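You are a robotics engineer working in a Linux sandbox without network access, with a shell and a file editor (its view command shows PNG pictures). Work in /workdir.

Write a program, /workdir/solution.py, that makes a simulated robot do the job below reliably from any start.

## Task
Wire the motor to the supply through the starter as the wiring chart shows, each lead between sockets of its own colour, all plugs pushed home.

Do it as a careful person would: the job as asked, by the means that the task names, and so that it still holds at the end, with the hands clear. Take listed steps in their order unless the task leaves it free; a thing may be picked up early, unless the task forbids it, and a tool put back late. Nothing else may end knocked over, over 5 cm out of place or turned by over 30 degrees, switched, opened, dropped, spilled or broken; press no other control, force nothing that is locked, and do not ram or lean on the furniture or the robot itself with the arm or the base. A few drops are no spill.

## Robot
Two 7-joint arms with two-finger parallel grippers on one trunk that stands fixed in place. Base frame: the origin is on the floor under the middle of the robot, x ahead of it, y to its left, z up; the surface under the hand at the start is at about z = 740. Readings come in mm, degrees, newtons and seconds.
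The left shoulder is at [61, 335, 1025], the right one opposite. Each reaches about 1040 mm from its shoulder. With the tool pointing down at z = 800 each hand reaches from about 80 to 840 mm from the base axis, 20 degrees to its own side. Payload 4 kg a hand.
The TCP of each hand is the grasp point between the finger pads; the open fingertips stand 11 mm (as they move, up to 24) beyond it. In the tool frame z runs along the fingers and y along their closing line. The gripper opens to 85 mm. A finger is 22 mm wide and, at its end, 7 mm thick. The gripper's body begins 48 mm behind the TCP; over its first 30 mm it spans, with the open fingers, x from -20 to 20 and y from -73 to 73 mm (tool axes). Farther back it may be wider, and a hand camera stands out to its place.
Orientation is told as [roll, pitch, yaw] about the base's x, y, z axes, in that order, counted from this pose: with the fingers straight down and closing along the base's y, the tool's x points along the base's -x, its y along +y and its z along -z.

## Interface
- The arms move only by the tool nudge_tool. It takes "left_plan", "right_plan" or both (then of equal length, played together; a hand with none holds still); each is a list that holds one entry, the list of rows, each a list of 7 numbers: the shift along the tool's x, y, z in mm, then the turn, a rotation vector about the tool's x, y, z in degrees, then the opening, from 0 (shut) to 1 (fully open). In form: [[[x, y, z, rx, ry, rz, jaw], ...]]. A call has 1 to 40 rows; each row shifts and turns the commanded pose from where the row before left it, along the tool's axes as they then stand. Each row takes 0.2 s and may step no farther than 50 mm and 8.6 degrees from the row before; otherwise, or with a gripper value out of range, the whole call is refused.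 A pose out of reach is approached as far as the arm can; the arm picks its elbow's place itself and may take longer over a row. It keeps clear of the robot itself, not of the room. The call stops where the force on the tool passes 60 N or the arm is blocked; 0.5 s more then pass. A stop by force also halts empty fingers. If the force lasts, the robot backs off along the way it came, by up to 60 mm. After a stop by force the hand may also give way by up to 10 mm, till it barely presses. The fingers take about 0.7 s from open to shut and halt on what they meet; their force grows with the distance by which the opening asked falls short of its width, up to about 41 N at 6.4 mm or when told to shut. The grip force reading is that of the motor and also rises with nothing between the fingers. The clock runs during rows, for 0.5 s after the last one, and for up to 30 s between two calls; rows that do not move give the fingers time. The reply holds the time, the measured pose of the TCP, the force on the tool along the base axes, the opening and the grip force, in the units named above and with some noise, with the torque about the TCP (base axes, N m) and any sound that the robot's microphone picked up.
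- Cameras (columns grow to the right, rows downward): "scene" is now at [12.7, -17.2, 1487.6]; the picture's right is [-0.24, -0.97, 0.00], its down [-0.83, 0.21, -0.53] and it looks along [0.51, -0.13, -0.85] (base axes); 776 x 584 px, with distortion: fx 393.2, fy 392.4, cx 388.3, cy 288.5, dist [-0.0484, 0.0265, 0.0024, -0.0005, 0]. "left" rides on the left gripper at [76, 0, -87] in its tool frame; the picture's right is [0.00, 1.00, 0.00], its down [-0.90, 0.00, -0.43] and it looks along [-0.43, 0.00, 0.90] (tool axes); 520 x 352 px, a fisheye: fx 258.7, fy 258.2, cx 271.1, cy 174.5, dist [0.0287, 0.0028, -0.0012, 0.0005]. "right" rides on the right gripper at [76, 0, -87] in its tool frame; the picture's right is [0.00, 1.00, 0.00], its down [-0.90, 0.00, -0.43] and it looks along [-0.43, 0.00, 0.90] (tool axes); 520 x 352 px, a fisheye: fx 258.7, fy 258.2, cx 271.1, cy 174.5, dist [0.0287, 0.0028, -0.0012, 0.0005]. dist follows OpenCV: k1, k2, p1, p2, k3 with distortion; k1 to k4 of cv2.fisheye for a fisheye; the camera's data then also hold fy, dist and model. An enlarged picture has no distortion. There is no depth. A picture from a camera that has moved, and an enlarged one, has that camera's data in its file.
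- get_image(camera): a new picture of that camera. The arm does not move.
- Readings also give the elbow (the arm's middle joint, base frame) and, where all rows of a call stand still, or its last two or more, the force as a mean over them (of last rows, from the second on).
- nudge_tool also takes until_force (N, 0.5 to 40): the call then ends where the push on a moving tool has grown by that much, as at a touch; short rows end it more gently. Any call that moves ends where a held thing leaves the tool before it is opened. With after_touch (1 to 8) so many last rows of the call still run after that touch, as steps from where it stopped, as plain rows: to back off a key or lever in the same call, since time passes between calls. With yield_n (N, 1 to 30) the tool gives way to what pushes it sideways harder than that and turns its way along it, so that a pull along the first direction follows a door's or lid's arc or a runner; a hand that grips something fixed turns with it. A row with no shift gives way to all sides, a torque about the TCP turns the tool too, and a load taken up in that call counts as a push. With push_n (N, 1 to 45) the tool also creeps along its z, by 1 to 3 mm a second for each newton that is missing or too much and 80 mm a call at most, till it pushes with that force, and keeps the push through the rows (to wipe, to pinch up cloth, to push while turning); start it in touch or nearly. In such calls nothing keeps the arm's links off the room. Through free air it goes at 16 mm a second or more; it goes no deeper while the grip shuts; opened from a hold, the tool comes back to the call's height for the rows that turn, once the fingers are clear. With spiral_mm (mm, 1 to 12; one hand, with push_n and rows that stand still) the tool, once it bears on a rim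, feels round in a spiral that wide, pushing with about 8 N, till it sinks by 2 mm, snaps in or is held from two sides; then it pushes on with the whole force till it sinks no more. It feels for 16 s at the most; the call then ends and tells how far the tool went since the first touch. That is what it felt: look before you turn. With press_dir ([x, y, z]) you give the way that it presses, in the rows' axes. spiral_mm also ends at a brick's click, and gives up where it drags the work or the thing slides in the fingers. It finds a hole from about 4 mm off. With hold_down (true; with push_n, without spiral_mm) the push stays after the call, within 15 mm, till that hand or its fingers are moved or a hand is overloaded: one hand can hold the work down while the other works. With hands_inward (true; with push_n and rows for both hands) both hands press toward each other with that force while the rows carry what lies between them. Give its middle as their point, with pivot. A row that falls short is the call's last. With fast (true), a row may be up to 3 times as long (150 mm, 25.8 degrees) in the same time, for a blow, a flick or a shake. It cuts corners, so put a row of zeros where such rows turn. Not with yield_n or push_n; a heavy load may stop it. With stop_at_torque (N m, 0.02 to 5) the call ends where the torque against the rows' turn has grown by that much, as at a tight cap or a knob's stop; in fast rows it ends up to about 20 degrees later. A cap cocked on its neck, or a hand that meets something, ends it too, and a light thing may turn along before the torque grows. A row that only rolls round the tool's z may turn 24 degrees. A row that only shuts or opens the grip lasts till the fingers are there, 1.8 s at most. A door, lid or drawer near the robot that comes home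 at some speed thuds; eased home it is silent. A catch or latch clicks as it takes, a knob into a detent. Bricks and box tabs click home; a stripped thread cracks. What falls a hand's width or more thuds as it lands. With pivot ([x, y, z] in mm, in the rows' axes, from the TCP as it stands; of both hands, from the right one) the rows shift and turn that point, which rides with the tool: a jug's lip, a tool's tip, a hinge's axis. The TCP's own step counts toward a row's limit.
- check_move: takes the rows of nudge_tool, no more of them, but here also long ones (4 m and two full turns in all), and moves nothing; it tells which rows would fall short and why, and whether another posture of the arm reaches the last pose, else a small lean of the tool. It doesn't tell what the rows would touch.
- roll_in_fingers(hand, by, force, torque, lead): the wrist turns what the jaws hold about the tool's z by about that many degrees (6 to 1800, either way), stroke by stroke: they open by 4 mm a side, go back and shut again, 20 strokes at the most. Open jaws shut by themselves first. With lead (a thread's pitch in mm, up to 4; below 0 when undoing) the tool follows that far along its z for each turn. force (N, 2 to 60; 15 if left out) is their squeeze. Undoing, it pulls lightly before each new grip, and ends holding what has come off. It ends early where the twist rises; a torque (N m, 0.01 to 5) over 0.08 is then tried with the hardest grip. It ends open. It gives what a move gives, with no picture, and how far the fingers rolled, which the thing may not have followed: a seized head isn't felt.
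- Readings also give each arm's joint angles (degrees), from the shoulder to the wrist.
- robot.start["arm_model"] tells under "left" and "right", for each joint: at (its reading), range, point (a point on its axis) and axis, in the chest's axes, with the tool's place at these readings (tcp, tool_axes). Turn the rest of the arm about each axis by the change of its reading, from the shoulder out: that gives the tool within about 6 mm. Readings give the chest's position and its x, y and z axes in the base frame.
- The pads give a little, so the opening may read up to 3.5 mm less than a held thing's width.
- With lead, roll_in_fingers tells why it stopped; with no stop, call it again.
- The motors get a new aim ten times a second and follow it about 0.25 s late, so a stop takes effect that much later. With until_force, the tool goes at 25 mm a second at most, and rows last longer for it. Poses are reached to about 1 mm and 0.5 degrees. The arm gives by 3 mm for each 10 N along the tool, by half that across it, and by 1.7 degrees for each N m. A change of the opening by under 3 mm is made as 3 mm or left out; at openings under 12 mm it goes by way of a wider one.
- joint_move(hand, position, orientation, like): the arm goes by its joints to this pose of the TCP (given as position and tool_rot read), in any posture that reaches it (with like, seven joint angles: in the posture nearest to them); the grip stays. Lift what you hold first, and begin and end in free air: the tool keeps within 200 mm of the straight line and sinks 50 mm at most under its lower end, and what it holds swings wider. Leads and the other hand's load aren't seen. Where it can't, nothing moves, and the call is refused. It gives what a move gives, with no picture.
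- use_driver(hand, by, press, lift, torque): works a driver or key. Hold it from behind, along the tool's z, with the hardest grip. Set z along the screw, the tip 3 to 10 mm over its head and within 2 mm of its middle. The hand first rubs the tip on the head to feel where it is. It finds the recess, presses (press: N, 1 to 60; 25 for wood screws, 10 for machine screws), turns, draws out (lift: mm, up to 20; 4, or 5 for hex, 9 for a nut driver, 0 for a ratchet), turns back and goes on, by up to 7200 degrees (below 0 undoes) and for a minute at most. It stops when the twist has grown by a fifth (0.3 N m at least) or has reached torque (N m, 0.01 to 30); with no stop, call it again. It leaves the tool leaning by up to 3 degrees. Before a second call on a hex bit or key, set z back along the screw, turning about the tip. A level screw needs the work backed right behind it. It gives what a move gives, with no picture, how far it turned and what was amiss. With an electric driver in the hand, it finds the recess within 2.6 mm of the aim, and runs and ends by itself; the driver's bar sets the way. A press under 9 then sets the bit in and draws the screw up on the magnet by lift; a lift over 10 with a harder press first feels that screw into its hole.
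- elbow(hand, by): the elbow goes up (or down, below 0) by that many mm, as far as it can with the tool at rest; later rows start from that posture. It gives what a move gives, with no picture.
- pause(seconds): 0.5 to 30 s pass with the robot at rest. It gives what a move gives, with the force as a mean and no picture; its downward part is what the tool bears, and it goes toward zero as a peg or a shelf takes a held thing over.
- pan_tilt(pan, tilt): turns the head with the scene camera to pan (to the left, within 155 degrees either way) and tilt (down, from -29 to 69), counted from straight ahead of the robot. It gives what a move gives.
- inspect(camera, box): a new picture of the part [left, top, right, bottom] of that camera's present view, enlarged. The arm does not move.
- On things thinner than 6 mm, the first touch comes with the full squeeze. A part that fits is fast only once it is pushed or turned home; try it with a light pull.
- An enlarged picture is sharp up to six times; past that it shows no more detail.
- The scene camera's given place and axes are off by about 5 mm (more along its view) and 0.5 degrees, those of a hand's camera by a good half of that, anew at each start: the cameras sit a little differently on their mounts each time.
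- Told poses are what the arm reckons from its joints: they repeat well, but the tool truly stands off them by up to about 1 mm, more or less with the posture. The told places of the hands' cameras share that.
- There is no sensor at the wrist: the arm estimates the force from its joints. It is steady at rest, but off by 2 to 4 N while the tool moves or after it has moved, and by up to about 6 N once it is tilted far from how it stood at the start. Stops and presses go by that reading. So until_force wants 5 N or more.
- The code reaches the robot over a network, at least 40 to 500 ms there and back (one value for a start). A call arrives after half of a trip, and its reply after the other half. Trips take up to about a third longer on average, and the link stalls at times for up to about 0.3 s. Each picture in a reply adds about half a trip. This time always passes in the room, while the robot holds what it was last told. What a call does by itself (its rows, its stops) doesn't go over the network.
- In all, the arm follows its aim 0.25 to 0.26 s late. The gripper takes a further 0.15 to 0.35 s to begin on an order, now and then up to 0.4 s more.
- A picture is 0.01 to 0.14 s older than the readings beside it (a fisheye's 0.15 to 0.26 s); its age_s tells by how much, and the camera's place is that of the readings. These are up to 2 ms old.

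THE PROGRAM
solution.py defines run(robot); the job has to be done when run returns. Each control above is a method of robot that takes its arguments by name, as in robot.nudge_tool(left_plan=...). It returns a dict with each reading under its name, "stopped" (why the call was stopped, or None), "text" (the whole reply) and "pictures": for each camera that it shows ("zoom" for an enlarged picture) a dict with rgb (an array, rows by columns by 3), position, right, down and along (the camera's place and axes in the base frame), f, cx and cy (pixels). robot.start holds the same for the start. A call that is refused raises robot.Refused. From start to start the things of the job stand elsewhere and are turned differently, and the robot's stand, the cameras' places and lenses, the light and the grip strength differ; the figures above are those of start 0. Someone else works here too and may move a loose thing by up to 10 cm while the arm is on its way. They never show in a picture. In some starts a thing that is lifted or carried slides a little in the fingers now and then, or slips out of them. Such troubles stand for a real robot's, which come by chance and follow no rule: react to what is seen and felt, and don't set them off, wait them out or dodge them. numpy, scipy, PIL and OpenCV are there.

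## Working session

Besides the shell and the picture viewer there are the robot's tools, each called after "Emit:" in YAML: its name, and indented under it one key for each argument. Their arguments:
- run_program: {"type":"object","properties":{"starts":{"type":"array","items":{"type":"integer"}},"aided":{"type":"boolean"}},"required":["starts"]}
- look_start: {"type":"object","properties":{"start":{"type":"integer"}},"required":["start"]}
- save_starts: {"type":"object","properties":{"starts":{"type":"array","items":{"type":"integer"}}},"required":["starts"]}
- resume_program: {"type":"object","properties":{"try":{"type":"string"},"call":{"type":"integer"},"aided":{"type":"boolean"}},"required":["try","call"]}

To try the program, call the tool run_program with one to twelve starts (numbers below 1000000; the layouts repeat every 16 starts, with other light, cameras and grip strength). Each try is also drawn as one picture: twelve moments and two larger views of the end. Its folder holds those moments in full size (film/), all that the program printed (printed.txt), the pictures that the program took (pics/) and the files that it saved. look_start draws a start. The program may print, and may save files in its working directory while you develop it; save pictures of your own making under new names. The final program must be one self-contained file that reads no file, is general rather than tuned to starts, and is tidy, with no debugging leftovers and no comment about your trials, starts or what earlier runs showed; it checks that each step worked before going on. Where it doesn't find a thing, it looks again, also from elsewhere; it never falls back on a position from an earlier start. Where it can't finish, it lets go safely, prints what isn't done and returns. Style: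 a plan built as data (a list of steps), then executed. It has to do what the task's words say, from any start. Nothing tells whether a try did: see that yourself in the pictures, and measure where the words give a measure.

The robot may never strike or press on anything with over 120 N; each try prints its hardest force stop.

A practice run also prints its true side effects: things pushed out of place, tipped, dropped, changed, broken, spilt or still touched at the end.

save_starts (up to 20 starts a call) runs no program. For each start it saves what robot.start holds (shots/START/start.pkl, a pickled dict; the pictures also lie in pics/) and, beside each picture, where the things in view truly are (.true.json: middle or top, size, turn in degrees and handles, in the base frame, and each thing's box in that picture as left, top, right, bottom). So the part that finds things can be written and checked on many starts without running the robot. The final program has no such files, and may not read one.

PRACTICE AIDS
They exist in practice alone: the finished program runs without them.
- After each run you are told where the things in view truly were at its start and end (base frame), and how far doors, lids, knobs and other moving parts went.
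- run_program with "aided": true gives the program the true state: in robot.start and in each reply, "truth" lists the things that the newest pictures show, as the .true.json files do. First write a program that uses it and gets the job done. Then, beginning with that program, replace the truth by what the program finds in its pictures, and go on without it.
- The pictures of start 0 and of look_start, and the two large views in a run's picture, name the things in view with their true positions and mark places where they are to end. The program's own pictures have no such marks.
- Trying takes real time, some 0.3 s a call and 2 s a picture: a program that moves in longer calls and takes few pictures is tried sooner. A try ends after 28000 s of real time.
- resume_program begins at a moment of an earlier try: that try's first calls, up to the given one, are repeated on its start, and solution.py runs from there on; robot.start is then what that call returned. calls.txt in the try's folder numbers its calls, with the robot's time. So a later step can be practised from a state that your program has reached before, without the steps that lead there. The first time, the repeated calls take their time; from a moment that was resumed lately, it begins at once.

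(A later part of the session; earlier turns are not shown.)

View /workdir/runs/024_start20/film.png

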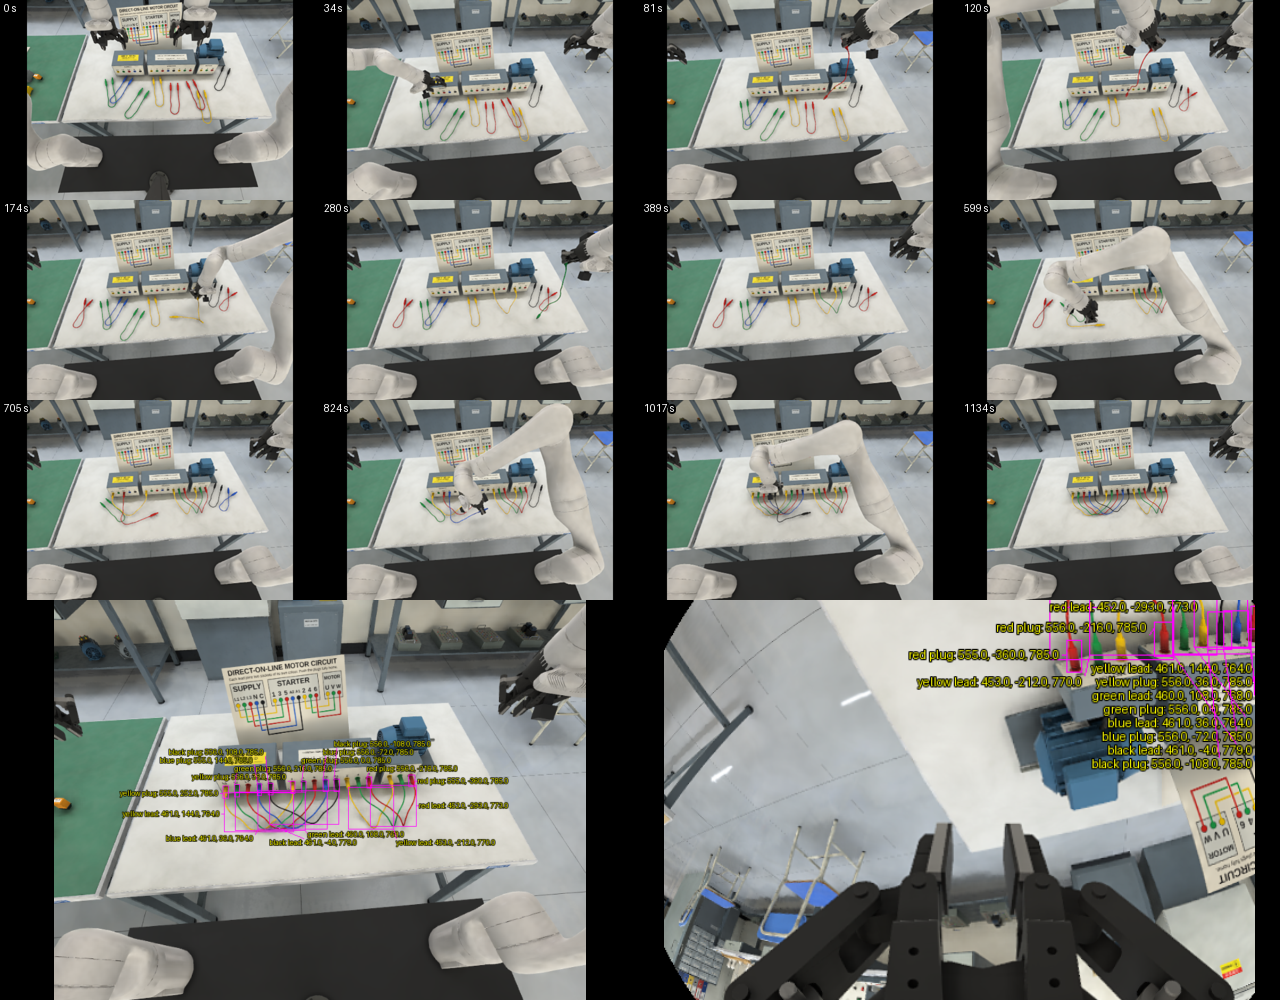

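Emit:
run_program:
  starts: [32,33,34,35,37,38,40,42,43,44,46,47]

```text
start 32: the program ran to its end; ended at 975 s after 684 calls; force stops 0; side effects: none; picture: runs/025_start32/film.png
truly, at the start (base frame, mm): yellow lead middle [395.0, -134.0, 743.0]; yellow plug middle [502.0, -87.0, 747.0], turned -77.0 degrees; yellow plug middle [512.0, -131.0, 747.0], turned -77.0 degrees; green lead middle [513.0, 175.0, 743.0]; green plug middle [596.0, 255.0, 747.0], turned -54.0 degrees; green plug middle [623.0, 218.0, 747.0], turned -54.0 degrees; red lead middle [352.0, -344.0, 743.0]; red plug middle [459.0, -297.0, 747.0], turned -77.0 degrees; red plug middle [469.0, -341.0, 747.0], turned -77.0 degrees; blue lead middle [371.0, 44.0, 743.0]; blue plug middle [476.0, 95.0, 747.0], turned -76.0 degrees; blue plug middle [487.0, 50.0, 747.0], turned -76.0 degrees; black lead middle [280.0, -471.0, 743.0]; black plug middle [397.0, -469.0, 747.0], turned -100.0 degrees; black plug middle [388.0, -515.0, 747.0], turned -100.0 degrees; yellow lead middle [411.0, -430.0, 743.0]
truly, at the end (base frame, mm): yellow lead middle [465.0, 47.0, 765.0]; yellow plug middle [556.0, -64.0, 785.0], turned -90.0 degrees; yellow plug middle [556.0, 152.0, 785.0], turned 89.0 degrees; green lead middle [457.0, 10.0, 772.0]; green plug middle [555.0, 116.0, 785.0], turned -90.0 degrees; green plug middle [555.0, -100.0, 785.0], turned -90.0 degrees; red lead middle [449.0, -388.0, 764.0]; red plug middle [556.0, -316.0, 785.0], turned -90.0 degrees; red plug middle [556.0, -460.0, 785.0], turned -90.0 degrees; blue lead middle [462.0, -68.0, 769.0]; blue plug middle [556.0, -172.0, 785.0], turned 90.0 degrees; blue plug middle [556.0, 44.0, 785.0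], turned -90.0 degrees; black lead middle [459.0, -98.0, 775.0]; black plug middle [556.0, -208.0, 785.0], turned 90.0 degrees; black plug middle [556.0, 8.0, 785.0], turned 90.0 degrees; yellow lead middle [456.0, -309.0, 759.0]
All eight leads are plugged in and home.

start 33: the program ran to its end; ended at 986 s after 716 calls; force stops 0; side effects: none; picture: runs/025_start33/film.png
truly, at the start (base frame, mm): yellow lead middle [449.0, -92.0, 743.0]; yellow plug middle [550.0, -33.0, 747.0], turned -71.0 degrees; yellow plug middle [565.0, -76.0, 747.0], turned -71.0 degrees; green lead middle [414.0, 229.0, 743.0]; green plug middle [530.0, 244.0, 747.0], turned -94.0 degrees; green plug middle [527.0, 198.0, 747.0], turned -94.0 degrees; red lead middle [487.0, -272.0, 743.0]; red plug middle [596.0, -233.0, 747.0], turned -81.0 degrees; red plug middle [603.0, -278.0, 747.0], turned -81.0 degrees; blue lead middle [442.0, 111.0, 743.0]; blue plug middle [556.0, 134.0, 747.0], turned -90.0 degrees; blue plug middle [556.0, 88.0, 747.0], turned -90.0 degrees; black lead middle [389.0, -447.0, 743.0]; black plug middle [499.0, -407.0, 747.0], turned -81.0 degrees; black plug middle [506.0, -452.0, 747.0], turned -81.0 degrees; yellow lead middle [473.0, -374.0, 743.0]
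truly, at the end (base frame, mm): yellow lead middle [565.0, 98.0, 765.0]; yellow plug middle [656.0, -14.0, 785.0], turned -90.0 degrees; yellow plug middle [656.0, 202.0, 785.0], turned 90.0 degrees; green lead middle [559.0, 56.0, 772.0]; green plug middle [657.0, 166.0, 785.0], turned -90.0 degrees; green plug middle [656.0, -50.0, 785.0], turned -90.0 degrees; red lead middle [559.0, 20.0, 770.0]; red plug middle [656.0, 130.0, 785.0], turned -90.0 degrees; red plug middle [656.0, -86.0, 785.0], turned -90.0 degrees; blue lead middle [562.0, -17.0, 769.0]; blue plug middle [656.0, -122.0, 785.0], turned 90.0 degrees; blue plug middle [657.0, 94.0, 785.0], turned -90.0 degrees; black lead middle [559.0, -48.0, 776.0]; black plug middle [656.0, -158.0, 785.0], turned 90.0 degrees; black plug middle [656.0, 58.0, 785.0], turned 90.0 degrees; yellow lead middle [554.0, -259.0, 760.0]
No plug is home in: C

start 34: the program ran to its end; ended at 1172 s after 696 calls; force stops 0; side effects: none; picture: runs/025_start34/film.png
truly, at the start (base frame, mm): yellow lead middle [409.0, -42.0, 743.0]; yellow plug middle [518.0, 1.0, 747.0], turned -80.0 degrees; yellow plug middle [526.0, -44.0, 747.0], turned -80.0 degrees; green lead middle [384.0, 319.0, 743.0]; green plug middle [496.0, 284.0, 747.0], turned -118.0 degrees; green plug middle [474.0, 244.0, 747.0], turned -118.0 degrees; red lead middle [400.0, -211.0, 743.0]; red plug middle [516.0, -193.0, 747.0], turned -92.0 degrees; red plug middle [514.0, -238.0, 747.0], turned -92.0 degrees; blue lead middle [379.0, 234.0, 743.0]; blue plug middle [484.0, 181.0, 747.0], turned -128.0 degrees; blue plug middle [454.0, 144.0, 747.0], turned -127.0 degrees; black lead middle [331.0, -377.0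, 743.0]; black plug middle [446.0, -357.0, 747.0], turned -92.0 degrees; black plug middle [445.0, -403.0, 747.0], turned -91.0 degrees; yellow lead middle [473.0, -338.0, 743.0]
truly, at the end (base frame, mm): yellow lead middle [512.0, 144.0, 763.0]; yellow plug middle [606.0, 252.0, 785.0], turned -90.0 degrees; yellow plug middle [606.0, 36.0, 785.0], turned -90.0 degrees; green lead middle [509.0, 103.0, 770.0]; green plug middle [607.0, 216.0, 785.0], turned -90.0 degrees; green plug middle [605.0, 0.0, 785.0], turned -90.0 degrees; red lead middle [519.0, 74.0, 769.0]; red plug middle [606.0, -36.0, 785.0], turned -90.0 degrees; red plug middle [607.0, 180.0, 785.0], turned 90.0 degrees; blue lead middle [510.0, 40.0, 767.0]; blue plug middle [606.0, 144.0, 785.0], turned -90.0 degrees; blue plug middle [606.0, -72.0, 785.0], turned -90.0 degrees; black lead middle [507.0, 2.0, 778.0]; black plug middle [606.0, 108.0, 785.0], turned -90.0 degrees; black plug middle [605.0, -108.0, 785.0], turned -90.0 degrees; yellow lead middle [502.0, -212.0, 768.0]
All eight leads are plugged in and home.

start 35: the program ran to its end; ended at 1136 s after 713 calls; force stops 0; side effects: none; picture: runs/025_start35/film.png
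truly, at the start (base frame, mm): yellow lead middle [461.0, -121.0, 743.0]; yellow plug middle [577.0, -106.0, 747.0], turned -94.0 degrees; yellow plug middle [574.0, -152.0, 747.0], turned -94.0 degrees; green lead middle [454.0, 196.0, 743.0]; green plug middle [568.0, 219.0, 747.0], turned -90.0 degrees; green plug middle [568.0, 173.0, 747.0], turned -90.0 degrees; red lead middle [457.0, -298.0, 744.0]; red plug middle [573.0, -295.0, 747.0], turned -98.0 degrees; red plug middle [566.0, -340.0, 747.0], turned -99.0 degrees; blue lead middle [374.0, 91.0, 743.0]; blue plug middle [490.0, 81.0, 747.0], turned -106.0 degrees; blue plug middle [478.0, 37.0, 747.0], turned -106.0 degrees; black lead middle [470.0, -490.0, 743.0]; black plug middle [587.0, -494.0, 747.0], turned -103.0 degrees; black plug middle [576.0, -539.0, 747.0], turned -103.0 degrees; yellow lead middle [518.0, -381.0, 743.0]
truly, at the end (base frame, mm): yellow lead middle [564.0, 47.0, 764.0]; yellow plug middle [656.0, -64.0, 785.0], turned -90.0 degrees; yellow plug middle [656.0, 152.0, 785.0], turned 90.0 degrees; green lead middle [560.0, 6.0, 773.0]; green plug middle [656.0, -100.0, 785.0], turned -90.0 degrees; green plug middle [655.0, 116.0, 785.0], turned 90.0 degrees; red lead middle [559.0, -28.0, 769.0]; red plug middle [656.0, 80.0, 785.0], turned -90.0 degrees; red plug middle [656.0, -136.0, 785.0], turned -90.0 degrees; blue lead middle [563.0, -66.0, 767.0]; blue plug middle [655.0, -172.0, 785.0], turned -100.0 degrees; blue plug middle [656.0, 44.0, 785.0], turned -90.0 degrees; black lead middle [558.0, -100.0, 771.0]; black plug middle [656.0, 8.0, 785.0], turned -90.0 degrees; black plug middle [656.0, -208.0, 785.0], turned -90.0 degrees; yellow lead middle [549.0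, -317.0, 764.0]
L2 to 3: the green plug has slid in the fingers; looking again
All eight leads are plugged in and home.

start 37: the program ran to its end; ended at 953 s after 694 calls; force stops 0; side effects: none; picture: runs/025_start37/film.png
truly, at the start (base frame, mm): yellow lead middle [384.0, 15.0, 743.0]; yellow plug middle [496.0, 48.0, 747.0], turned -85.0 degrees; yellow plug middle [500.0, 2.0, 747.0], turned -85.0 degrees; green lead middle [342.0, 333.0, 743.0]; green plug middle [459.0, 342.0, 747.0], turned -97.0 degrees; green plug middle [453.0, 296.0, 747.0], turned -97.0 degrees; red lead middle [391.0, -130.0, 743.0]; red plug middle [506.0, -115.0, 747.0], turned -94.0 degrees; red plug middle [503.0, -160.0, 747.0], turned -94.0 degrees; blue lead middle [249.0, 144.0, 741.0]; blue plug middle [358.0, 185.0, 747.0], turned -80.0 degrees; blue plug middle [365.0, 140.0, 747.0], turned -83.0 degrees; black lead middle [379.0, -416.0, 743.0]; black plug middle [472.0, -346.0, 747.0], turned -64.0 degrees; black plug middle [492.0, -387.0, 747.0], turned -64.0 degrees; yellow lead middle [384.0, -315.0, 743.0]
truly, at the end (base frame, mm): yellow lead middle [463.0, 198.0, 768.0]; yellow plug middle [556.0, 86.0, 785.0], turned -90.0 degrees; yellow plug middle [557.0, 302.0, 785.0], turned 90.0 degrees; green lead middle [458.0, 156.0, 774.0]; green plug middle [557.0, 266.0, 785.0], turned -90.0 degrees; green plug middle [556.0, 50.0, 785.0], turned -90.0 degrees; red lead middle [450.0, -231.0, 786.0]; red plug middle [556.0, -310.0, 785.0], turned -90.0 degrees; red plug middle [556.0, -166.0, 785.0], turned 90.0 degrees; blue lead middle [461.0, 86.0, 765.0]; blue plug middle [556.0, 194.0, 785.0], turned -90.0 degrees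; blue plug middle [556.0, -22.0, 785.0], turned -90.0 degrees; black lead middle [458.0, 50.0, 773.0]; black plug middle [556.0, 158.0, 785.0], turned -90.0 degrees; black plug middle [556.0, -58.0, 785.0], turned -90.0 degrees; yellow lead middle [454.0, -161.0, 769.0]
All eight leads are plugged in and home.

start 38: the program ran to its end; ended at 1095 s after 695 calls; force stops 0; side effects: none; picture: runs/025_start38/film.png
truly, at the start (base frame, mm): yellow lead middle [452.0, -113.0, 743.0]; yellow plug middle [540.0, -36.0, 747.0], turned -60.0 degrees; yellow plug middle [563.0, -76.0, 747.0], turned -60.0 degrees; green lead middle [435.0, 239.0, 743.0]; green plug middle [549.0, 266.0, 747.0], turned -88.0 degrees; green plug middle [551.0, 220.0, 747.0], turned -88.0 degrees; red lead middle [501.0, -244.0, 743.0]; red plug middle [614.0, -217.0, 747.0], turned -88.0 degrees; red plug middle [616.0, -263.0, 747.0], turned -88.0 degrees; blue lead middle [421.0, 141.0, 743.0]; blue plug middle [535.0, 166.0, 747.0], turned -89.0 degrees; blue plug middle [536.0, 120.0, 747.0], turned -89.0 degrees; black lead middle [455.0, -480.0, 743.0]; black plug middle [552.0, -415.0, 747.0], turned -68.0 degrees; black plug middle [570.0, -458.0, 747.0], turned -68.0 degrees; yellow lead middle [411.0, -374.0, 743.0]
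truly, at the end (base frame, mm): yellow lead middle [562.0, 94.0, 764.0]; yellow plug middle [656.0, 202.0, 785.0], turned -90.0 degrees; yellow plug middle [656.0, -14.0, 785.0], turned -90.0 degrees; green lead middle [559.0, 56.0, 770.0]; green plug middle [657.0, 166.0, 785.0], turned -90.0 degrees; green plug middle [655.0, -50.0, 785.0], turned -90.0 degrees; red lead middle [561.0, 22.0, 764.0]; red plug middle [656.0, 130.0, 785.0], turned -90.0 degrees; red plug middle [656.0, -86.0, 785.0], turned -91.0 degrees; blue lead middle [563.0, -17.0, 766.0]; blue plug middle [656.0, -122.0, 785.0], turned 90.0 degrees; blue plug middle [656.0, 94.0, 785.0], turned -90.0 degrees; black lead middle [558.0, -49.0, 771.0]; black plug middle [656.0, 58.0, 785.0], turned -90.0 degrees; black plug middle [655.0, -158.0, 785.0], turned -90.0 degrees; yellow lead middle [555.0, -259.0, 762.0]
All eight leads are plugged in and home.

start 40: the program ran to its end; ended at 1209 s after 769 calls; force stops 0; side effects: none; picture: runs/025_start40/film.png
truly, at the start (base frame, mm): yellow lead middle [495.0, -90.0, 743.0]; yellow plug middle [604.0, -46.0, 747.0], turned -79.0 degrees; yellow plug middle [612.0, -91.0, 747.0], turned -79.0 degrees; green lead middle [633.0, 245.0, 743.0]; green plug middle [733.0, 305.0, 747.0], turned -70.0 degrees; green plug middle [749.0, 262.0, 747.0], turned -70.0 degrees; red lead middle [512.0, -286.0, 744.0]; red plug middle [613.0, -229.0, 747.0], turned -70.0 degrees; red plug middle [629.0, -271.0, 747.0], turned -73.0 degrees; blue lead middle [560.0, 142.0, 745.0]; blue plug middle [679.0, 169.0, 747.0], turned -85.0 degrees; blue plug middle [670.0, 131.0, 747.0], turned -81.0 degrees; black lead middle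 [455.0, -487.0, 743.0]; black plug middle [560.0, -434.0, 747.0], turned -75.0 degrees; black plug middle [572.0, -479.0, 747.0], turned -75.0 degrees; yellow lead middle [473.0, -304.0, 743.0]
truly, at the end (base frame, mm): yellow lead middle [603.0, -272.0, 772.0]; yellow plug middle [706.0, -338.0, 785.0], turned 91.0 degrees; yellow plug middle [706.0, -194.0, 785.0], turned -90.0 degrees; green lead middle [608.0, 57.0, 778.0]; green plug middle [706.0, 166.0, 785.0], turned -90.0 degrees; green plug middle [706.0, -50.0, 785.0], turned -90.0 degrees; red lead middle [599.0, -338.0, 765.0]; red plug middle [706.0, -266.0, 785.0], turned -90.0 degrees; red plug middle [706.0, -410.0, 785.0], turned -90.0 degrees; blue lead middle [615.0, -17.0, 769.0]; blue plug middle [706.0, 94.0, 785.0], turned 90.0 degrees; blue plug middle [706.0, -122.0, 785.0], turned -90.0 degrees; black lead middle [613.0, -45.0, 788.0]; black plug middle [706.0, -158.0, 785.0], turned -90.0 degrees; black plug middle [706.0, 58.0, 785.0], turned 90.0 degrees; yellow lead middle [612.0, 95.0, 769.0]
4 to V: something is in the way of the fingers; looking again
4 to V: something is in the way of the fingers; looking again
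All eight leads are plugged in and home.

start 42: the program ran to its end; ended at 1234 s after 695 calls; force stops 0; side effects: none; picture: runs/025_start42/film.png
truly, at the start (base frame, mm): yellow lead middle [444.0, 27.0, 743.0]; yellow plug middle [560.0, 17.0, 747.0], turned -106.0 degrees; yellow plug middle [548.0, -27.0, 747.0], turned -106.0 degrees; green lead middle [551.0, 411.0, 743.0]; green plug middle [659.0, 367.0, 747.0], turned -124.0 degrees; green plug middle [634.0, 328.0, 747.0], turned -124.0 degrees; red lead middle [404.0, -144.0, 747.0]; red plug middle [509.0, -179.0, 747.0], turned 81.0 degrees; red plug middle [460.0, -237.0, 747.0], turned 20.0 degrees; blue lead middle [444.0, 198.0, 743.0]; blue plug middle [556.0, 231.0, 747.0], turned -85.0 degrees; blue plug middle [560.0, 185.0, 747.0], turned -85.0 degrees; black lead middle [377.0, -423.0, 743.0]; black plug middle [488.0, -385.0, 747.0], turned -82.0 degrees; black plug middle [494.0, -430.0, 747.0], turned -82.0 degrees; yellow lead middle [363.0, -271.0, 743.0]
truly, at the end (base frame, mm): yellow lead middle [513.0, 147.0, 767.0]; yellow plug middle [606.0, 36.0, 785.0], turned -90.0 degrees; yellow plug middle [607.0, 252.0, 785.0], turned 90.0 degrees; green lead middle [508.0, 105.0, 775.0]; green plug middle [606.0, 216.0, 785.0], turned -90.0 degrees; green plug middle [606.0, 0.0, 785.0], turned -90.0 degrees; red lead middle [511.0, 69.0, 769.0]; red plug middle [605.0, 180.0, 785.0], turned 90.0 degrees; red plug middle [606.0, -36.0, 785.0], turned -90.0 degrees; blue lead middle [512.0, 33.0, 768.0]; blue plug middle [606.0, -72.0, 785.0], turned 90.0 degrees; blue plug middle [605.0, 144.0, 785.0], turned -90.0 degrees; black lead middle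 [508.0, 0.0, 775.0]; black plug middle [605.0, 108.0, 785.0], turned -90.0 degrees; black plug middle [606.0, -108.0, 785.0], turned -90.0 degrees; yellow lead middle [506.0, -222.0, 771.0]
All eight leads are plugged in and home.

start 43: the program ran to its end; ended at 1049 s after 709 calls; force stops 0; side effects: none; picture: runs/025_start43/film.png
truly, at the start (base frame, mm): yellow lead middle [523.0, 11.0, 743.0]; yellow plug middle [625.0, 65.0, 747.0], turned -74.0 degrees; yellow plug middle [640.0, 23.0, 747.0], turned -73.0 degrees; green lead middle [487.0, 316.0, 743.0]; green plug middle [579.0, 388.0, 747.0], turned -63.0 degrees; green plug middle [600.0, 347.0, 747.0], turned -63.0 degrees; red lead middle [466.0, -137.0, 743.0]; red plug middle [580.0, -111.0, 747.0], turned -88.0 degrees; red plug middle [581.0, -157.0, 747.0], turned -88.0 degrees; blue lead middle [384.0, 168.0, 743.0]; blue plug middle [481.0, 232.0, 747.0], turned -68.0 degrees; blue plug middle [499.0, 189.0, 747.0], turned -68.0 degrees; black lead middle [542.0, -405.0, 743.0]; black plug middle [656.0, -382.0, 747.0], turned -90.0 degrees; black plug middle [657.0, -428.0, 747.0], turned -90.0 degrees; yellow lead middle [514.0, -278.0, 743.0]
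truly, at the end (base frame, mm): yellow lead middle [563.0, 197.0, 768.0]; yellow plug middle [656.0, 86.0, 785.0], turned -90.0 degrees; yellow plug middle [657.0, 302.0, 785.0], turned 90.0 degrees; green lead middle [560.0, 155.0, 778.0]; green plug middle [655.0, 50.0, 785.0], turned 90.0 degrees; green plug middle [657.0, 266.0, 785.0], turned -90.0 degrees; red lead middle [550.0, -229.0, 764.0]; red plug middle [656.0, -166.0, 785.0], turned -90.0 degrees; red plug middle [656.0, -310.0, 785.0], turned -90.0 degrees; blue lead middle [560.0, 87.0, 767.0]; blue plug middle [657.0, 194.0, 785.0], turned -90.0 degrees; blue plug middle [656.0, -22.0, 785.0], turned -90.0 degrees; black lead middle [559.0, 48.0, 773.0]; black plug middle [656.0, 158.0, 785.0], turned -90.0 degrees; black plug middle [656.0, -58.0, 785.0], turned -90.0 degrees; yellow lead middle [557.0, -172.0, 770.0]
L2 to 3: the plug slipped out of the fingers; looking again
C to A1: the black plug has slid in the fingers; looking again
All eight leads are plugged in and home.

start 44: the program ran to its end; ended at 1196 s after 727 calls; force stops 0; side effects: none; picture: runs/025_start44/film.png
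truly, at the start (base frame, mm): yellow lead middle [466.0, 119.0, 745.0]; yellow plug middle [581.0, 108.0, 747.0], turned -105.0 degrees; yellow plug middle [569.0, 64.0, 747.0], turned -108.0 degrees; green lead middle [426.0, 382.0, 743.0]; green plug middle [542.0, 393.0, 747.0], turned -95.0 degrees; green plug middle [538.0, 348.0, 747.0], turned -95.0 degrees; red lead middle [428.0, -124.0, 743.0]; red plug middle [541.0, -96.0, 747.0], turned -87.0 degrees; red plug middle [544.0, -141.0, 747.0], turned -87.0 degrees; blue lead middle [411.0, 279.0, 743.0]; blue plug middle [527.0, 296.0, 747.0], turned -93.0 degrees; blue plug middle [525.0, 250.0, 747.0], turned -93.0 degrees; black lead middle [441.0, -354.0, 743.0]; black plug middle [528.0, -276.0, 747.0], turned -59.0 degrees; black plug middle [551.0, -316.0, 747.0], turned -59.0 degrees; yellow lead middle [421.0, -201.0, 743.0]
truly, at the end (base frame, mm): yellow lead middle [511.0, 242.0, 764.0]; yellow plug middle [606.0, 352.0, 785.0], turned -89.0 degrees; yellow plug middle [606.0, 136.0, 785.0], turned -90.0 degrees; green lead middle [507.0, 206.0, 775.0]; green plug middle [605.0, 316.0, 785.0], turned -90.0 degrees; green plug middle [606.0, 100.0, 785.0], turned -90.0 degrees; red lead middle [499.0, -182.0, 785.0]; red plug middle [606.0, -260.0, 785.0], turned -90.0 degrees; red plug middle [606.0, -116.0, 785.0], turned 90.0 degrees; blue lead middle [514.0, 133.0, 768.0]; blue plug middle [606.0, 28.0, 785.0], turned 106.0 degrees; blue plug middle [606.0, 244.0, 785.0], turned -90.0 degrees; black lead middle [510.0, 105.0, 783.0]; black plug middle [605.0, -8.0, 785.0], turned -90.0 degrees; black plug middle [606.0, 208.0, 785.0], turned 90.0 degrees; yellow lead middle [501.0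, -111.0, 768.0]
All eight leads are plugged in and home.

start 46: the program ran to its end; ended at 1335 s after 874 calls; force stops 0; side effects: none; picture: runs/025_start46/film.png
truly, at the start (base frame, mm): yellow lead middle [564.0, -144.0, 744.0]; yellow plug middle [676.0, -104.0, 747.0], turned -80.0 degrees; yellow plug middle [680.0, -149.0, 747.0], turned -80.0 degrees; green lead middle [538.0, 206.0, 743.0]; green plug middle [648.0, 246.0, 747.0], turned -81.0 degrees; green plug middle [655.0, 200.0, 747.0], turned -81.0 degrees; red lead middle [571.0, -296.0, 743.0]; red plug middle [689.0, -273.0, 747.0], turned -88.0 degrees; red plug middle [683.0, -319.0, 747.0], turned -89.0 degrees; blue lead middle [512.0, 74.0, 743.0]; blue plug middle [621.0, 112.0, 747.0], turned -83.0 degrees; blue plug middle [629.0, 67.0, 747.0], turned -82.0 degrees; black lead middle [551.0, -523.0, 743.0]; black plug middle [665.0, -500.0, 747.0], turned -90.0 degrees; black plug middle [666.0, -546.0, 747.0], turned -90.0 degrees; yellow lead middle [497.0, -327.0, 745.0]
truly, at the end (base frame, mm): yellow lead middle [611.0, 44.0, 766.0]; yellow plug middle [706.0, -64.0, 785.0], turned 90.0 degrees; yellow plug middle [706.0, 152.0, 785.0], turned 90.0 degrees; green lead middle [612.0, 4.0, 785.0]; green plug middle [706.0, -100.0, 785.0], turned 90.0 degrees; green plug middle [706.0, 116.0, 785.0], turned -90.0 degrees; red lead middle [610.0, -28.0, 765.0]; red plug middle [705.0, 80.0, 785.0], turned -90.0 degrees; red plug middle [706.0, -136.0, 785.0], turned -90.0 degrees; blue lead middle [612.0, -67.0, 772.0]; blue plug middle [705.0, -172.0, 785.0], turned 90.0 degrees; blue plug middle [706.0, 44.0, 785.0], turned -90.0 degrees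; black lead middle [611.0, -104.0, 781.0]; black plug middle [706.0, -208.0, 785.0], turned 90.0 degrees; black plug middle [706.0, 8.0, 785.0], turned -90.0 degrees; yellow lead middle [599.0, -316.0, 764.0]
4 to V: the yellow plug is not where it was seen; looking again
4 to V: the yellow plug is not where it was seen; looking again
4 to V: the yellow plug is not where it was seen; looking again
4 to V: the yellow plug is not where it was seen; looking again
4 to V: the yellow plug is not where it was seen; looking again
4 to V: the yellow plug is not where it was seen; looking again
4 to V: the yellow plug is not where it was seen; looking again
4 to V: the green plug has slid in the fingers; looking again
L1 to 1: something is in the way of the fingers; looking again
L1 to 1: there is no room for the fingers at the yellow plug; looking again
L1 to 1: there is no room for the fingers at the yellow plug; looking again
L1 to 1: something is in the way of the fingers; looking again
All eight leads are plugged in and home.

start 47: the program ran to its end; ended at 1193 s after 717 calls; force stops 0; side effects: none; picture: runs/025_start47/film.png
truly, at the start (base frame, mm): yellow lead middle [396.0, -118.0, 743.0]; yellow plug middle [510.0, -93.0, 747.0], turned -89.0 degrees; yellow plug middle [511.0, -139.0, 747.0], turned -89.0 degrees; green lead middle [439.0, 156.0, 744.0]; green plug middle [539.0, 214.0, 747.0], turned -70.0 degrees; green plug middle [556.0, 175.0, 747.0], turned -73.0 degrees; red lead middle [384.0, -324.0, 743.0]; red plug middle [488.0, -272.0, 747.0], turned -74.0 degrees; red plug middle [500.0, -316.0, 747.0], turned -74.0 degrees; blue lead middle [434.0, 102.0, 744.0]; blue plug middle [549.0, 101.0, 747.0],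 turned -102.0 degrees; blue plug middle [545.0, 71.0, 747.0], turned -94.0 degrees; black lead middle [473.0, -506.0, 743.0]; black plug middle [588.0, -486.0, 747.0], turned -91.0 degrees; black plug middle [587.0, -532.0, 747.0], turned -91.0 degrees; yellow lead middle [431.0, -438.0, 743.0]
truly, at the end (base frame, mm): yellow lead middle [514.0, 48.0, 764.0]; yellow plug middle [606.0, -64.0, 785.0], turned -90.0 degrees; yellow plug middle [606.0, 152.0, 785.0], turned 90.0 degrees; green lead middle [510.0, 11.0, 778.0]; green plug middle [606.0, -100.0, 785.0], turned -90.0 degrees; green plug middle [606.0, 116.0, 785.0], turned 90.0 degrees; red lead middle [502.0, -393.0, 771.0]; red plug middle [606.0, -460.0, 785.0], turned 90.0 degrees; red plug middle [606.0, -316.0, 785.0], turned -90.0 degrees; blue lead middle [509.0, -64.0, 767.0]; blue plug middle [605.0, 44.0, 785.0], turned -90.0 degrees; blue plug middle [606.0, -172.0, 785.0], turned -90.0 degrees; black lead middle [509.0, -101.0, 769.0]; black plug middle [606.0, 8.0, 785.0], turned -90.0 degrees; black plug middle [606.0, -208.0, 785.0], turned -90.0 degrees; yellow lead middle [500.0, -316.0, 764.0]
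2 to U: the plug slipped out of the fingers; looking again
All eight leads are plugged in and home.
```

```bash
cd /workdir && ls && wc -l src/*.py && cat src/p1.py
```

```text
__pycache__
dev
pics
runs
shots
solution.py
src
start0
tmp
  252 src/p1.py
  201 src/p2.py
  348 src/p3.py
  341 src/p4.py
   24 src/p5.py
 1166 total
"""Wires a motor to its supply through a starter with eight patch leads.

Places are in mm in the bench frame: the origin is on the table top under
socket L1, x runs into the panels, y to the left and z up.
"""
from dataclasses import dataclass

import cv2
import numpy as np
from scipy.optimize import least_squares, minimize
from scipy.spatial.transform import Rotation

# ------------------------------------------------------------------ the job

CHART = [('2', 'U'), ('4', 'V'), ('6', 'W'), ('L1', '1'), ('L3', '5'), ('N', 'A2'), ('L2', '3'), ('C', 'A1')]
SOCKETS = {  # name: (place in the row, colour)
    'L1': (0, 'yellow'), 'L2': (1, 'green'), 'L3': (2, 'red'), 'N': (3, 'blue'), 'C': (4, 'black'),
    '1': (6, 'yellow'), '3': (7, 'green'), '5': (8, 'red'), 'A2': (9, 'blue'), 'A1': (10, 'black'),
    '2': (11, 'yellow'), '4': (12, 'green'), '6': (13, 'red'),
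    'U': (15, 'yellow'), 'V': (16, 'green'), 'W': (17, 'red'),
}
HUES = {'red': 0, 'yellow': 47, 'green': 140, 'blue': 222}
COLOURS = (*HUES, 'black')
SIDES = {'left': 1, 'right': -1}

TABLE_Z = 740.0
SOCKET_PITCH, SOCKET_Z, RING_RADIUS = 36.0, 45.0, 9.1
PLUG_RADIUS, PLUG_TIP, PLUG_HOME = 7.0, 25.5, 17.2
PLUG_SHAPE = (  # shroud, body and strain relief as rims: (along the axis from the middle, radius)
    ((9.5, 3.8), (24.8, 3.8), (25.5, 3.2)),
    ((-26, 4.8), (-22.3, 6.6), (7.5, 6.6), (9.5, 5.4)),
    ((-35.8, 2.75), (-26, 3.8)))
X, Y, Z = np.eye(3)


class Trouble(Exception):
    """A step that could not be done."""


def unit(v):
    return v / np.linalg.norm(v, axis=-1, keepdims=True)


def heading(yaw):
    """The level unit vector(s) at this yaw in degrees."""
    a = np.radians(yaw)
    return np.stack([np.cos(a), np.sin(a), np.zeros_like(a)], -1)


def turn(axis, degrees):
    return Rotation.from_rotvec(np.multiply(axis, degrees), degrees=True).as_matrix()


def wrap(degrees):
    return (degrees + 180) % 360 - 180


def grid(*ranges):
    """All points of a grid, as an array [..., len(ranges)]."""
    return np.stack(np.meshgrid(*ranges, indexing='ij'), -1).astype(float)


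def nominal(name):
    """Where a socket's mouth belongs in the row."""
    return np.array([0, -SOCKET_PITCH * SOCKETS[name][0], SOCKET_Z])


def seat(name):
    """Where the middle of a plug is that is pushed home in a socket."""
    return nominal(name) + (PLUG_HOME - PLUG_TIP) * X


@dataclass
class Frame:
    """An origin and three axes (the columns), told in an outer frame."""
    origin: np.ndarray
    axes: np.ndarray

    def inward(self, points):
        return (np.asarray(points, float) - self.origin) @ self.axes

    def outward(self, points):
        return np.asarray(points, float) @ self.axes.T + self.origin


BASE = Frame(np.zeros(3), np.eye(3))


# ------------------------------------------------------------------ cameras

class View:
    """A picture and its camera, told in a given frame.

    fix corrects the camera's mount: a shift (mm) and a turn (degrees) in its own axes.
    """

    def __init__(self, picture, frame=BASE, fix=np.zeros(6)):
        self.rgb = picture['rgb']
        u, _, v = np.linalg.svd(np.array([picture[k] for k in ('right', 'down', 'along')], float))
        told = u @ v @ frame.axes
        self.position = frame.inward(picture['position']) + fix[:3] @ told
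        self.axes = turn(fix[3:], 1).T @ told
        self.focal = np.array([picture['f'], picture.get('fy', picture['f'])])
        self.middle = np.array([picture['cx'], picture['cy']])
        self.model = picture.get('model')
        self.dist = picture.get('dist')

    def project(self, points):
        seen = (np.asarray(points, float) - self.position) @ self.axes.T
        n = seen[..., :2] / np.maximum(seen[..., 2:], 1e-3)
        r2 = (n ** 2).sum(-1, keepdims=True)
        if self.model == 'fisheye':
            r = np.sqrt(r2) + 1e-12
            angle = np.arctan(r)
            n = n * angle * np.polyval([*self.dist[::-1], 1], angle ** 2) / r
        elif self.dist is not None:
            k1, k2, p1, p2, k3 = self.dist
            x, y = n[..., :1], n[..., 1:]
            n = n * (1 + r2 * (k1 + r2 * (k2 + r2 * k3))) + np.concatenate(
                [2 * p1 * x * y + p2 * (r2 + 2 * x * x), p1 * (r2 + 2 * y * y) + 2 * p2 * x * y], -1)
        return n * self.focal + self.middle

    def shows(self, points, margin=1):
        pixels = self.project(points)
        return ((pixels >= margin) & (pixels < np.array(self.rgb.shape[1::-1]) - margin)).all(-1)

    def sample(self, image, points):
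        """What an image of this view holds at a 2-D array of points."""
        pixels = self.project(points).astype(np.float32)
        return cv2.remap(image, pixels, None, cv2.INTER_LINEAR, borderMode=cv2.BORDER_REPLICATE)

    def box(self, points):
        """The part of the picture that holds the points."""
        pixels = self.project(points).reshape(-1, 2)
        pixels = np.clip(pixels, 0, np.array(self.rgb.shape[1::-1]) - 1)
        return [int(v) for v in (*pixels.min(0), *pixels.max(0))]

    def onto(self, point, normal, level):
        """Slides a point along its line of sight to the plane point . normal = level."""
        ray = point - self.position
        return point + ray * np.expand_dims((level - point @ normal) / (ray @ normal), -1)


def white_of(rgb):
    """The colour of the pale ground that fills much of a picture."""
    pixels = rgb.reshape(-1, 3).astype(np.float32)
    light = pixels.min(1)
    low, high = np.percentile(light, [70, 92])
    return np.maximum(np.median(pixels[(light >= low) & (light <= high)], axis=0), 1)


def evened(rgb, size):
    """A picture with its white ground at 1, and shadows wider than size pixels taken out."""
    rgb = (rgb / white_of(rgb)).astype(np.float32)
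    ground = cv2.morphologyEx(cv2.blur(rgb.min(-1), (3, 3)), cv2.MORPH_CLOSE, np.ones((size, size)))
    return rgb / cv2.blur(ground, (5, 5)).clip(0.35, 1.2)[..., None]


def tints(rgb):
    """For each lead colour, how much each pixel of a white-balanced picture is of it (0 to 1)."""
    hsv = cv2.cvtColor(rgb.astype(np.float32), cv2.COLOR_RGB2HSV)
    hue, light = hsv[..., 0], hsv[..., 2]
    chroma = hsv[..., 1] * light / (light + 0.05)
    vivid = np.clip((chroma - 0.2) / 0.35, 0, 1)
    maps = {c: vivid * np.clip((34 - abs(wrap(hue - h))) / 12, 0, 1) for c, h in HUES.items()}
    maps['black'] = np.clip((0.6 - light) / 0.25, 0, 1) * np.clip((0.45 - chroma) / 0.2, 0, 1)
    return maps


# ------------------------------------------------------------------ sockets

def find_row(view):
    """The bench frame, from the row of coloured rings in a picture; None if it is not seen."""
    maps = tints(view.rgb / white_of(view.rgb))
    image = np.dstack([maps[c] for c in HUES])
    half, span = int(SOCKET_PITCH / 4), int(-nominal('W')[1] / 2)
    level = grid(np.arange(350, 950, 2), np.arange(700, -900, -2), [TABLE_Z + SOCKET_Z])[:, :, 0]
    width = level.shape[1] - span - 2 * half
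    rings = [(place * 2 * half + half, COLOURS.index(colour))
             for place, colour in SOCKETS.values() if colour in HUES]
    best, bench = 0.06 * len(rings), None
    for yaw in np.arange(-20, 20.1, 0.75):
        points = level @ turn(Z, yaw).T
        top = cv2.GaussianBlur(view.sample(image, points), (0, 0), 2)
        score = 0
        for at, c in rings:
            here, before, after = (top[:, k:k + width, c] for k in (at, at - half, at + half))
            score = score + 0.3 * np.tanh((here - np.maximum(before, after)) / 0.3)
        if score.max() > best:
            i, j = np.unravel_index(score.argmax(), score.shape)
            best, bench = score.max(), Frame(points[i, j + half] - SOCKET_Z * Z, turn(Z, yaw))
    return bench


def find_ring(view, near, colour, reach):
    """The middle of the socket's ring that is seen within reach of a point of the panel, or None."""
    step, rim = 0.25, RING_RADIUS + 2.5
    span = np.arange(-reach - rim, reach + rim + step / 2, step)
    points = near + grid([0], span, span)[0]
    patch = view.sample(view.rgb, points).astype(np.float32)
    patch /= white_of(patch)
    ink = np.clip((0.8 - patch.min(-1)) / 0.4, 0, 1)
    offsets = np.arange(-rim, rim + step / 2, step)
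    radius = np.linalg.norm(grid(offsets, offsets), axis=-1).astype(np.float32)
    edge = (RING_RADIUS - radius) * np.exp(-(radius - RING_RADIUS) ** 2 / 1.6)
    edge = np.where(edge > 0, edge / edge[edge > 0].sum(), -edge / edge[edge < 0].sum())
    band = (abs(radius - 6.8) < 0.8).astype(np.float32)
    score = cv2.matchTemplate(ink, edge, cv2.TM_CCORR)
    coloured = cv2.matchTemplate(tints(patch)[colour], band / band.sum(), cv2.TM_CCORR) > 0.3
    i, j = np.unravel_index((score * coloured).argmax(), score.shape)
    if score[i, j] < 0.28 or min(i, j) == 0 or max(i, j) == len(score) - 1:
        return None
    peak = score[i - 1:i + 2, j - 1:j + 2]
    peak = peak - peak.min() + 1e-9
    shift = (peak[..., None] * grid([-1, 0, 1], [-1, 0, 1])).sum((0, 1)) / peak.sum()
    middle = points[i + len(offsets) // 2, j + len(offsets) // 2] + np.array([0, *shift]) * step
    return middle if view.shows(middle, 15) else None


def sight_rings(picture, bench, fix, within):
    """The sockets near enough that a picture shows: (picture, their places, their pixels)."""
    view = View(picture, bench, fix)
    places, pixels = [], []
    for name, (_, colour) in SOCKETS.items():
        place = nominal(name)
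        if np.linalg.norm(place - view.position) < within and view.shows(place):
            ring = find_ring(view, place, colour, 22)
            if ring is not None:
                places.append(place)
                pixels.append(view.project(ring))
    return picture, np.reshape(places, (-1, 3)), np.reshape(pixels, (-1, 2))


def adjust(bench, sightings):
    """The bench frame and the cameras' fixes that best explain {camera: [sighting, ...]}."""
    spreads = {camera: [5, 5, 12, 0.5, 0.5, 0.5] if camera == 'scene' else [3, 3, 4, 0.3, 0.3, 0.3]
               for camera in sightings}

    def unpack(x):
        return (Frame(bench.outward(x[:3]), bench.axes @ turn(Z, x[3])),
                dict(zip(sightings, x[4:].reshape(-1, 6))))

    def misfit(x):
        frame, fixes = unpack(x)
        terms = [[(frame.origin[2] - TABLE_Z) / 3]]
        for camera, seen in sightings.items():
            terms.append(fixes[camera] / spreads[camera])
            terms += [(View(picture, frame, fixes[camera]).project(places) - pixels).ravel() / 0.6
                      for picture, places, pixels in seen]
        return np.concatenate(terms)

    return unpack(least_squares(misfit, np.zeros(4 + 6 * len(sightings)), loss='soft_l1').x)
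```

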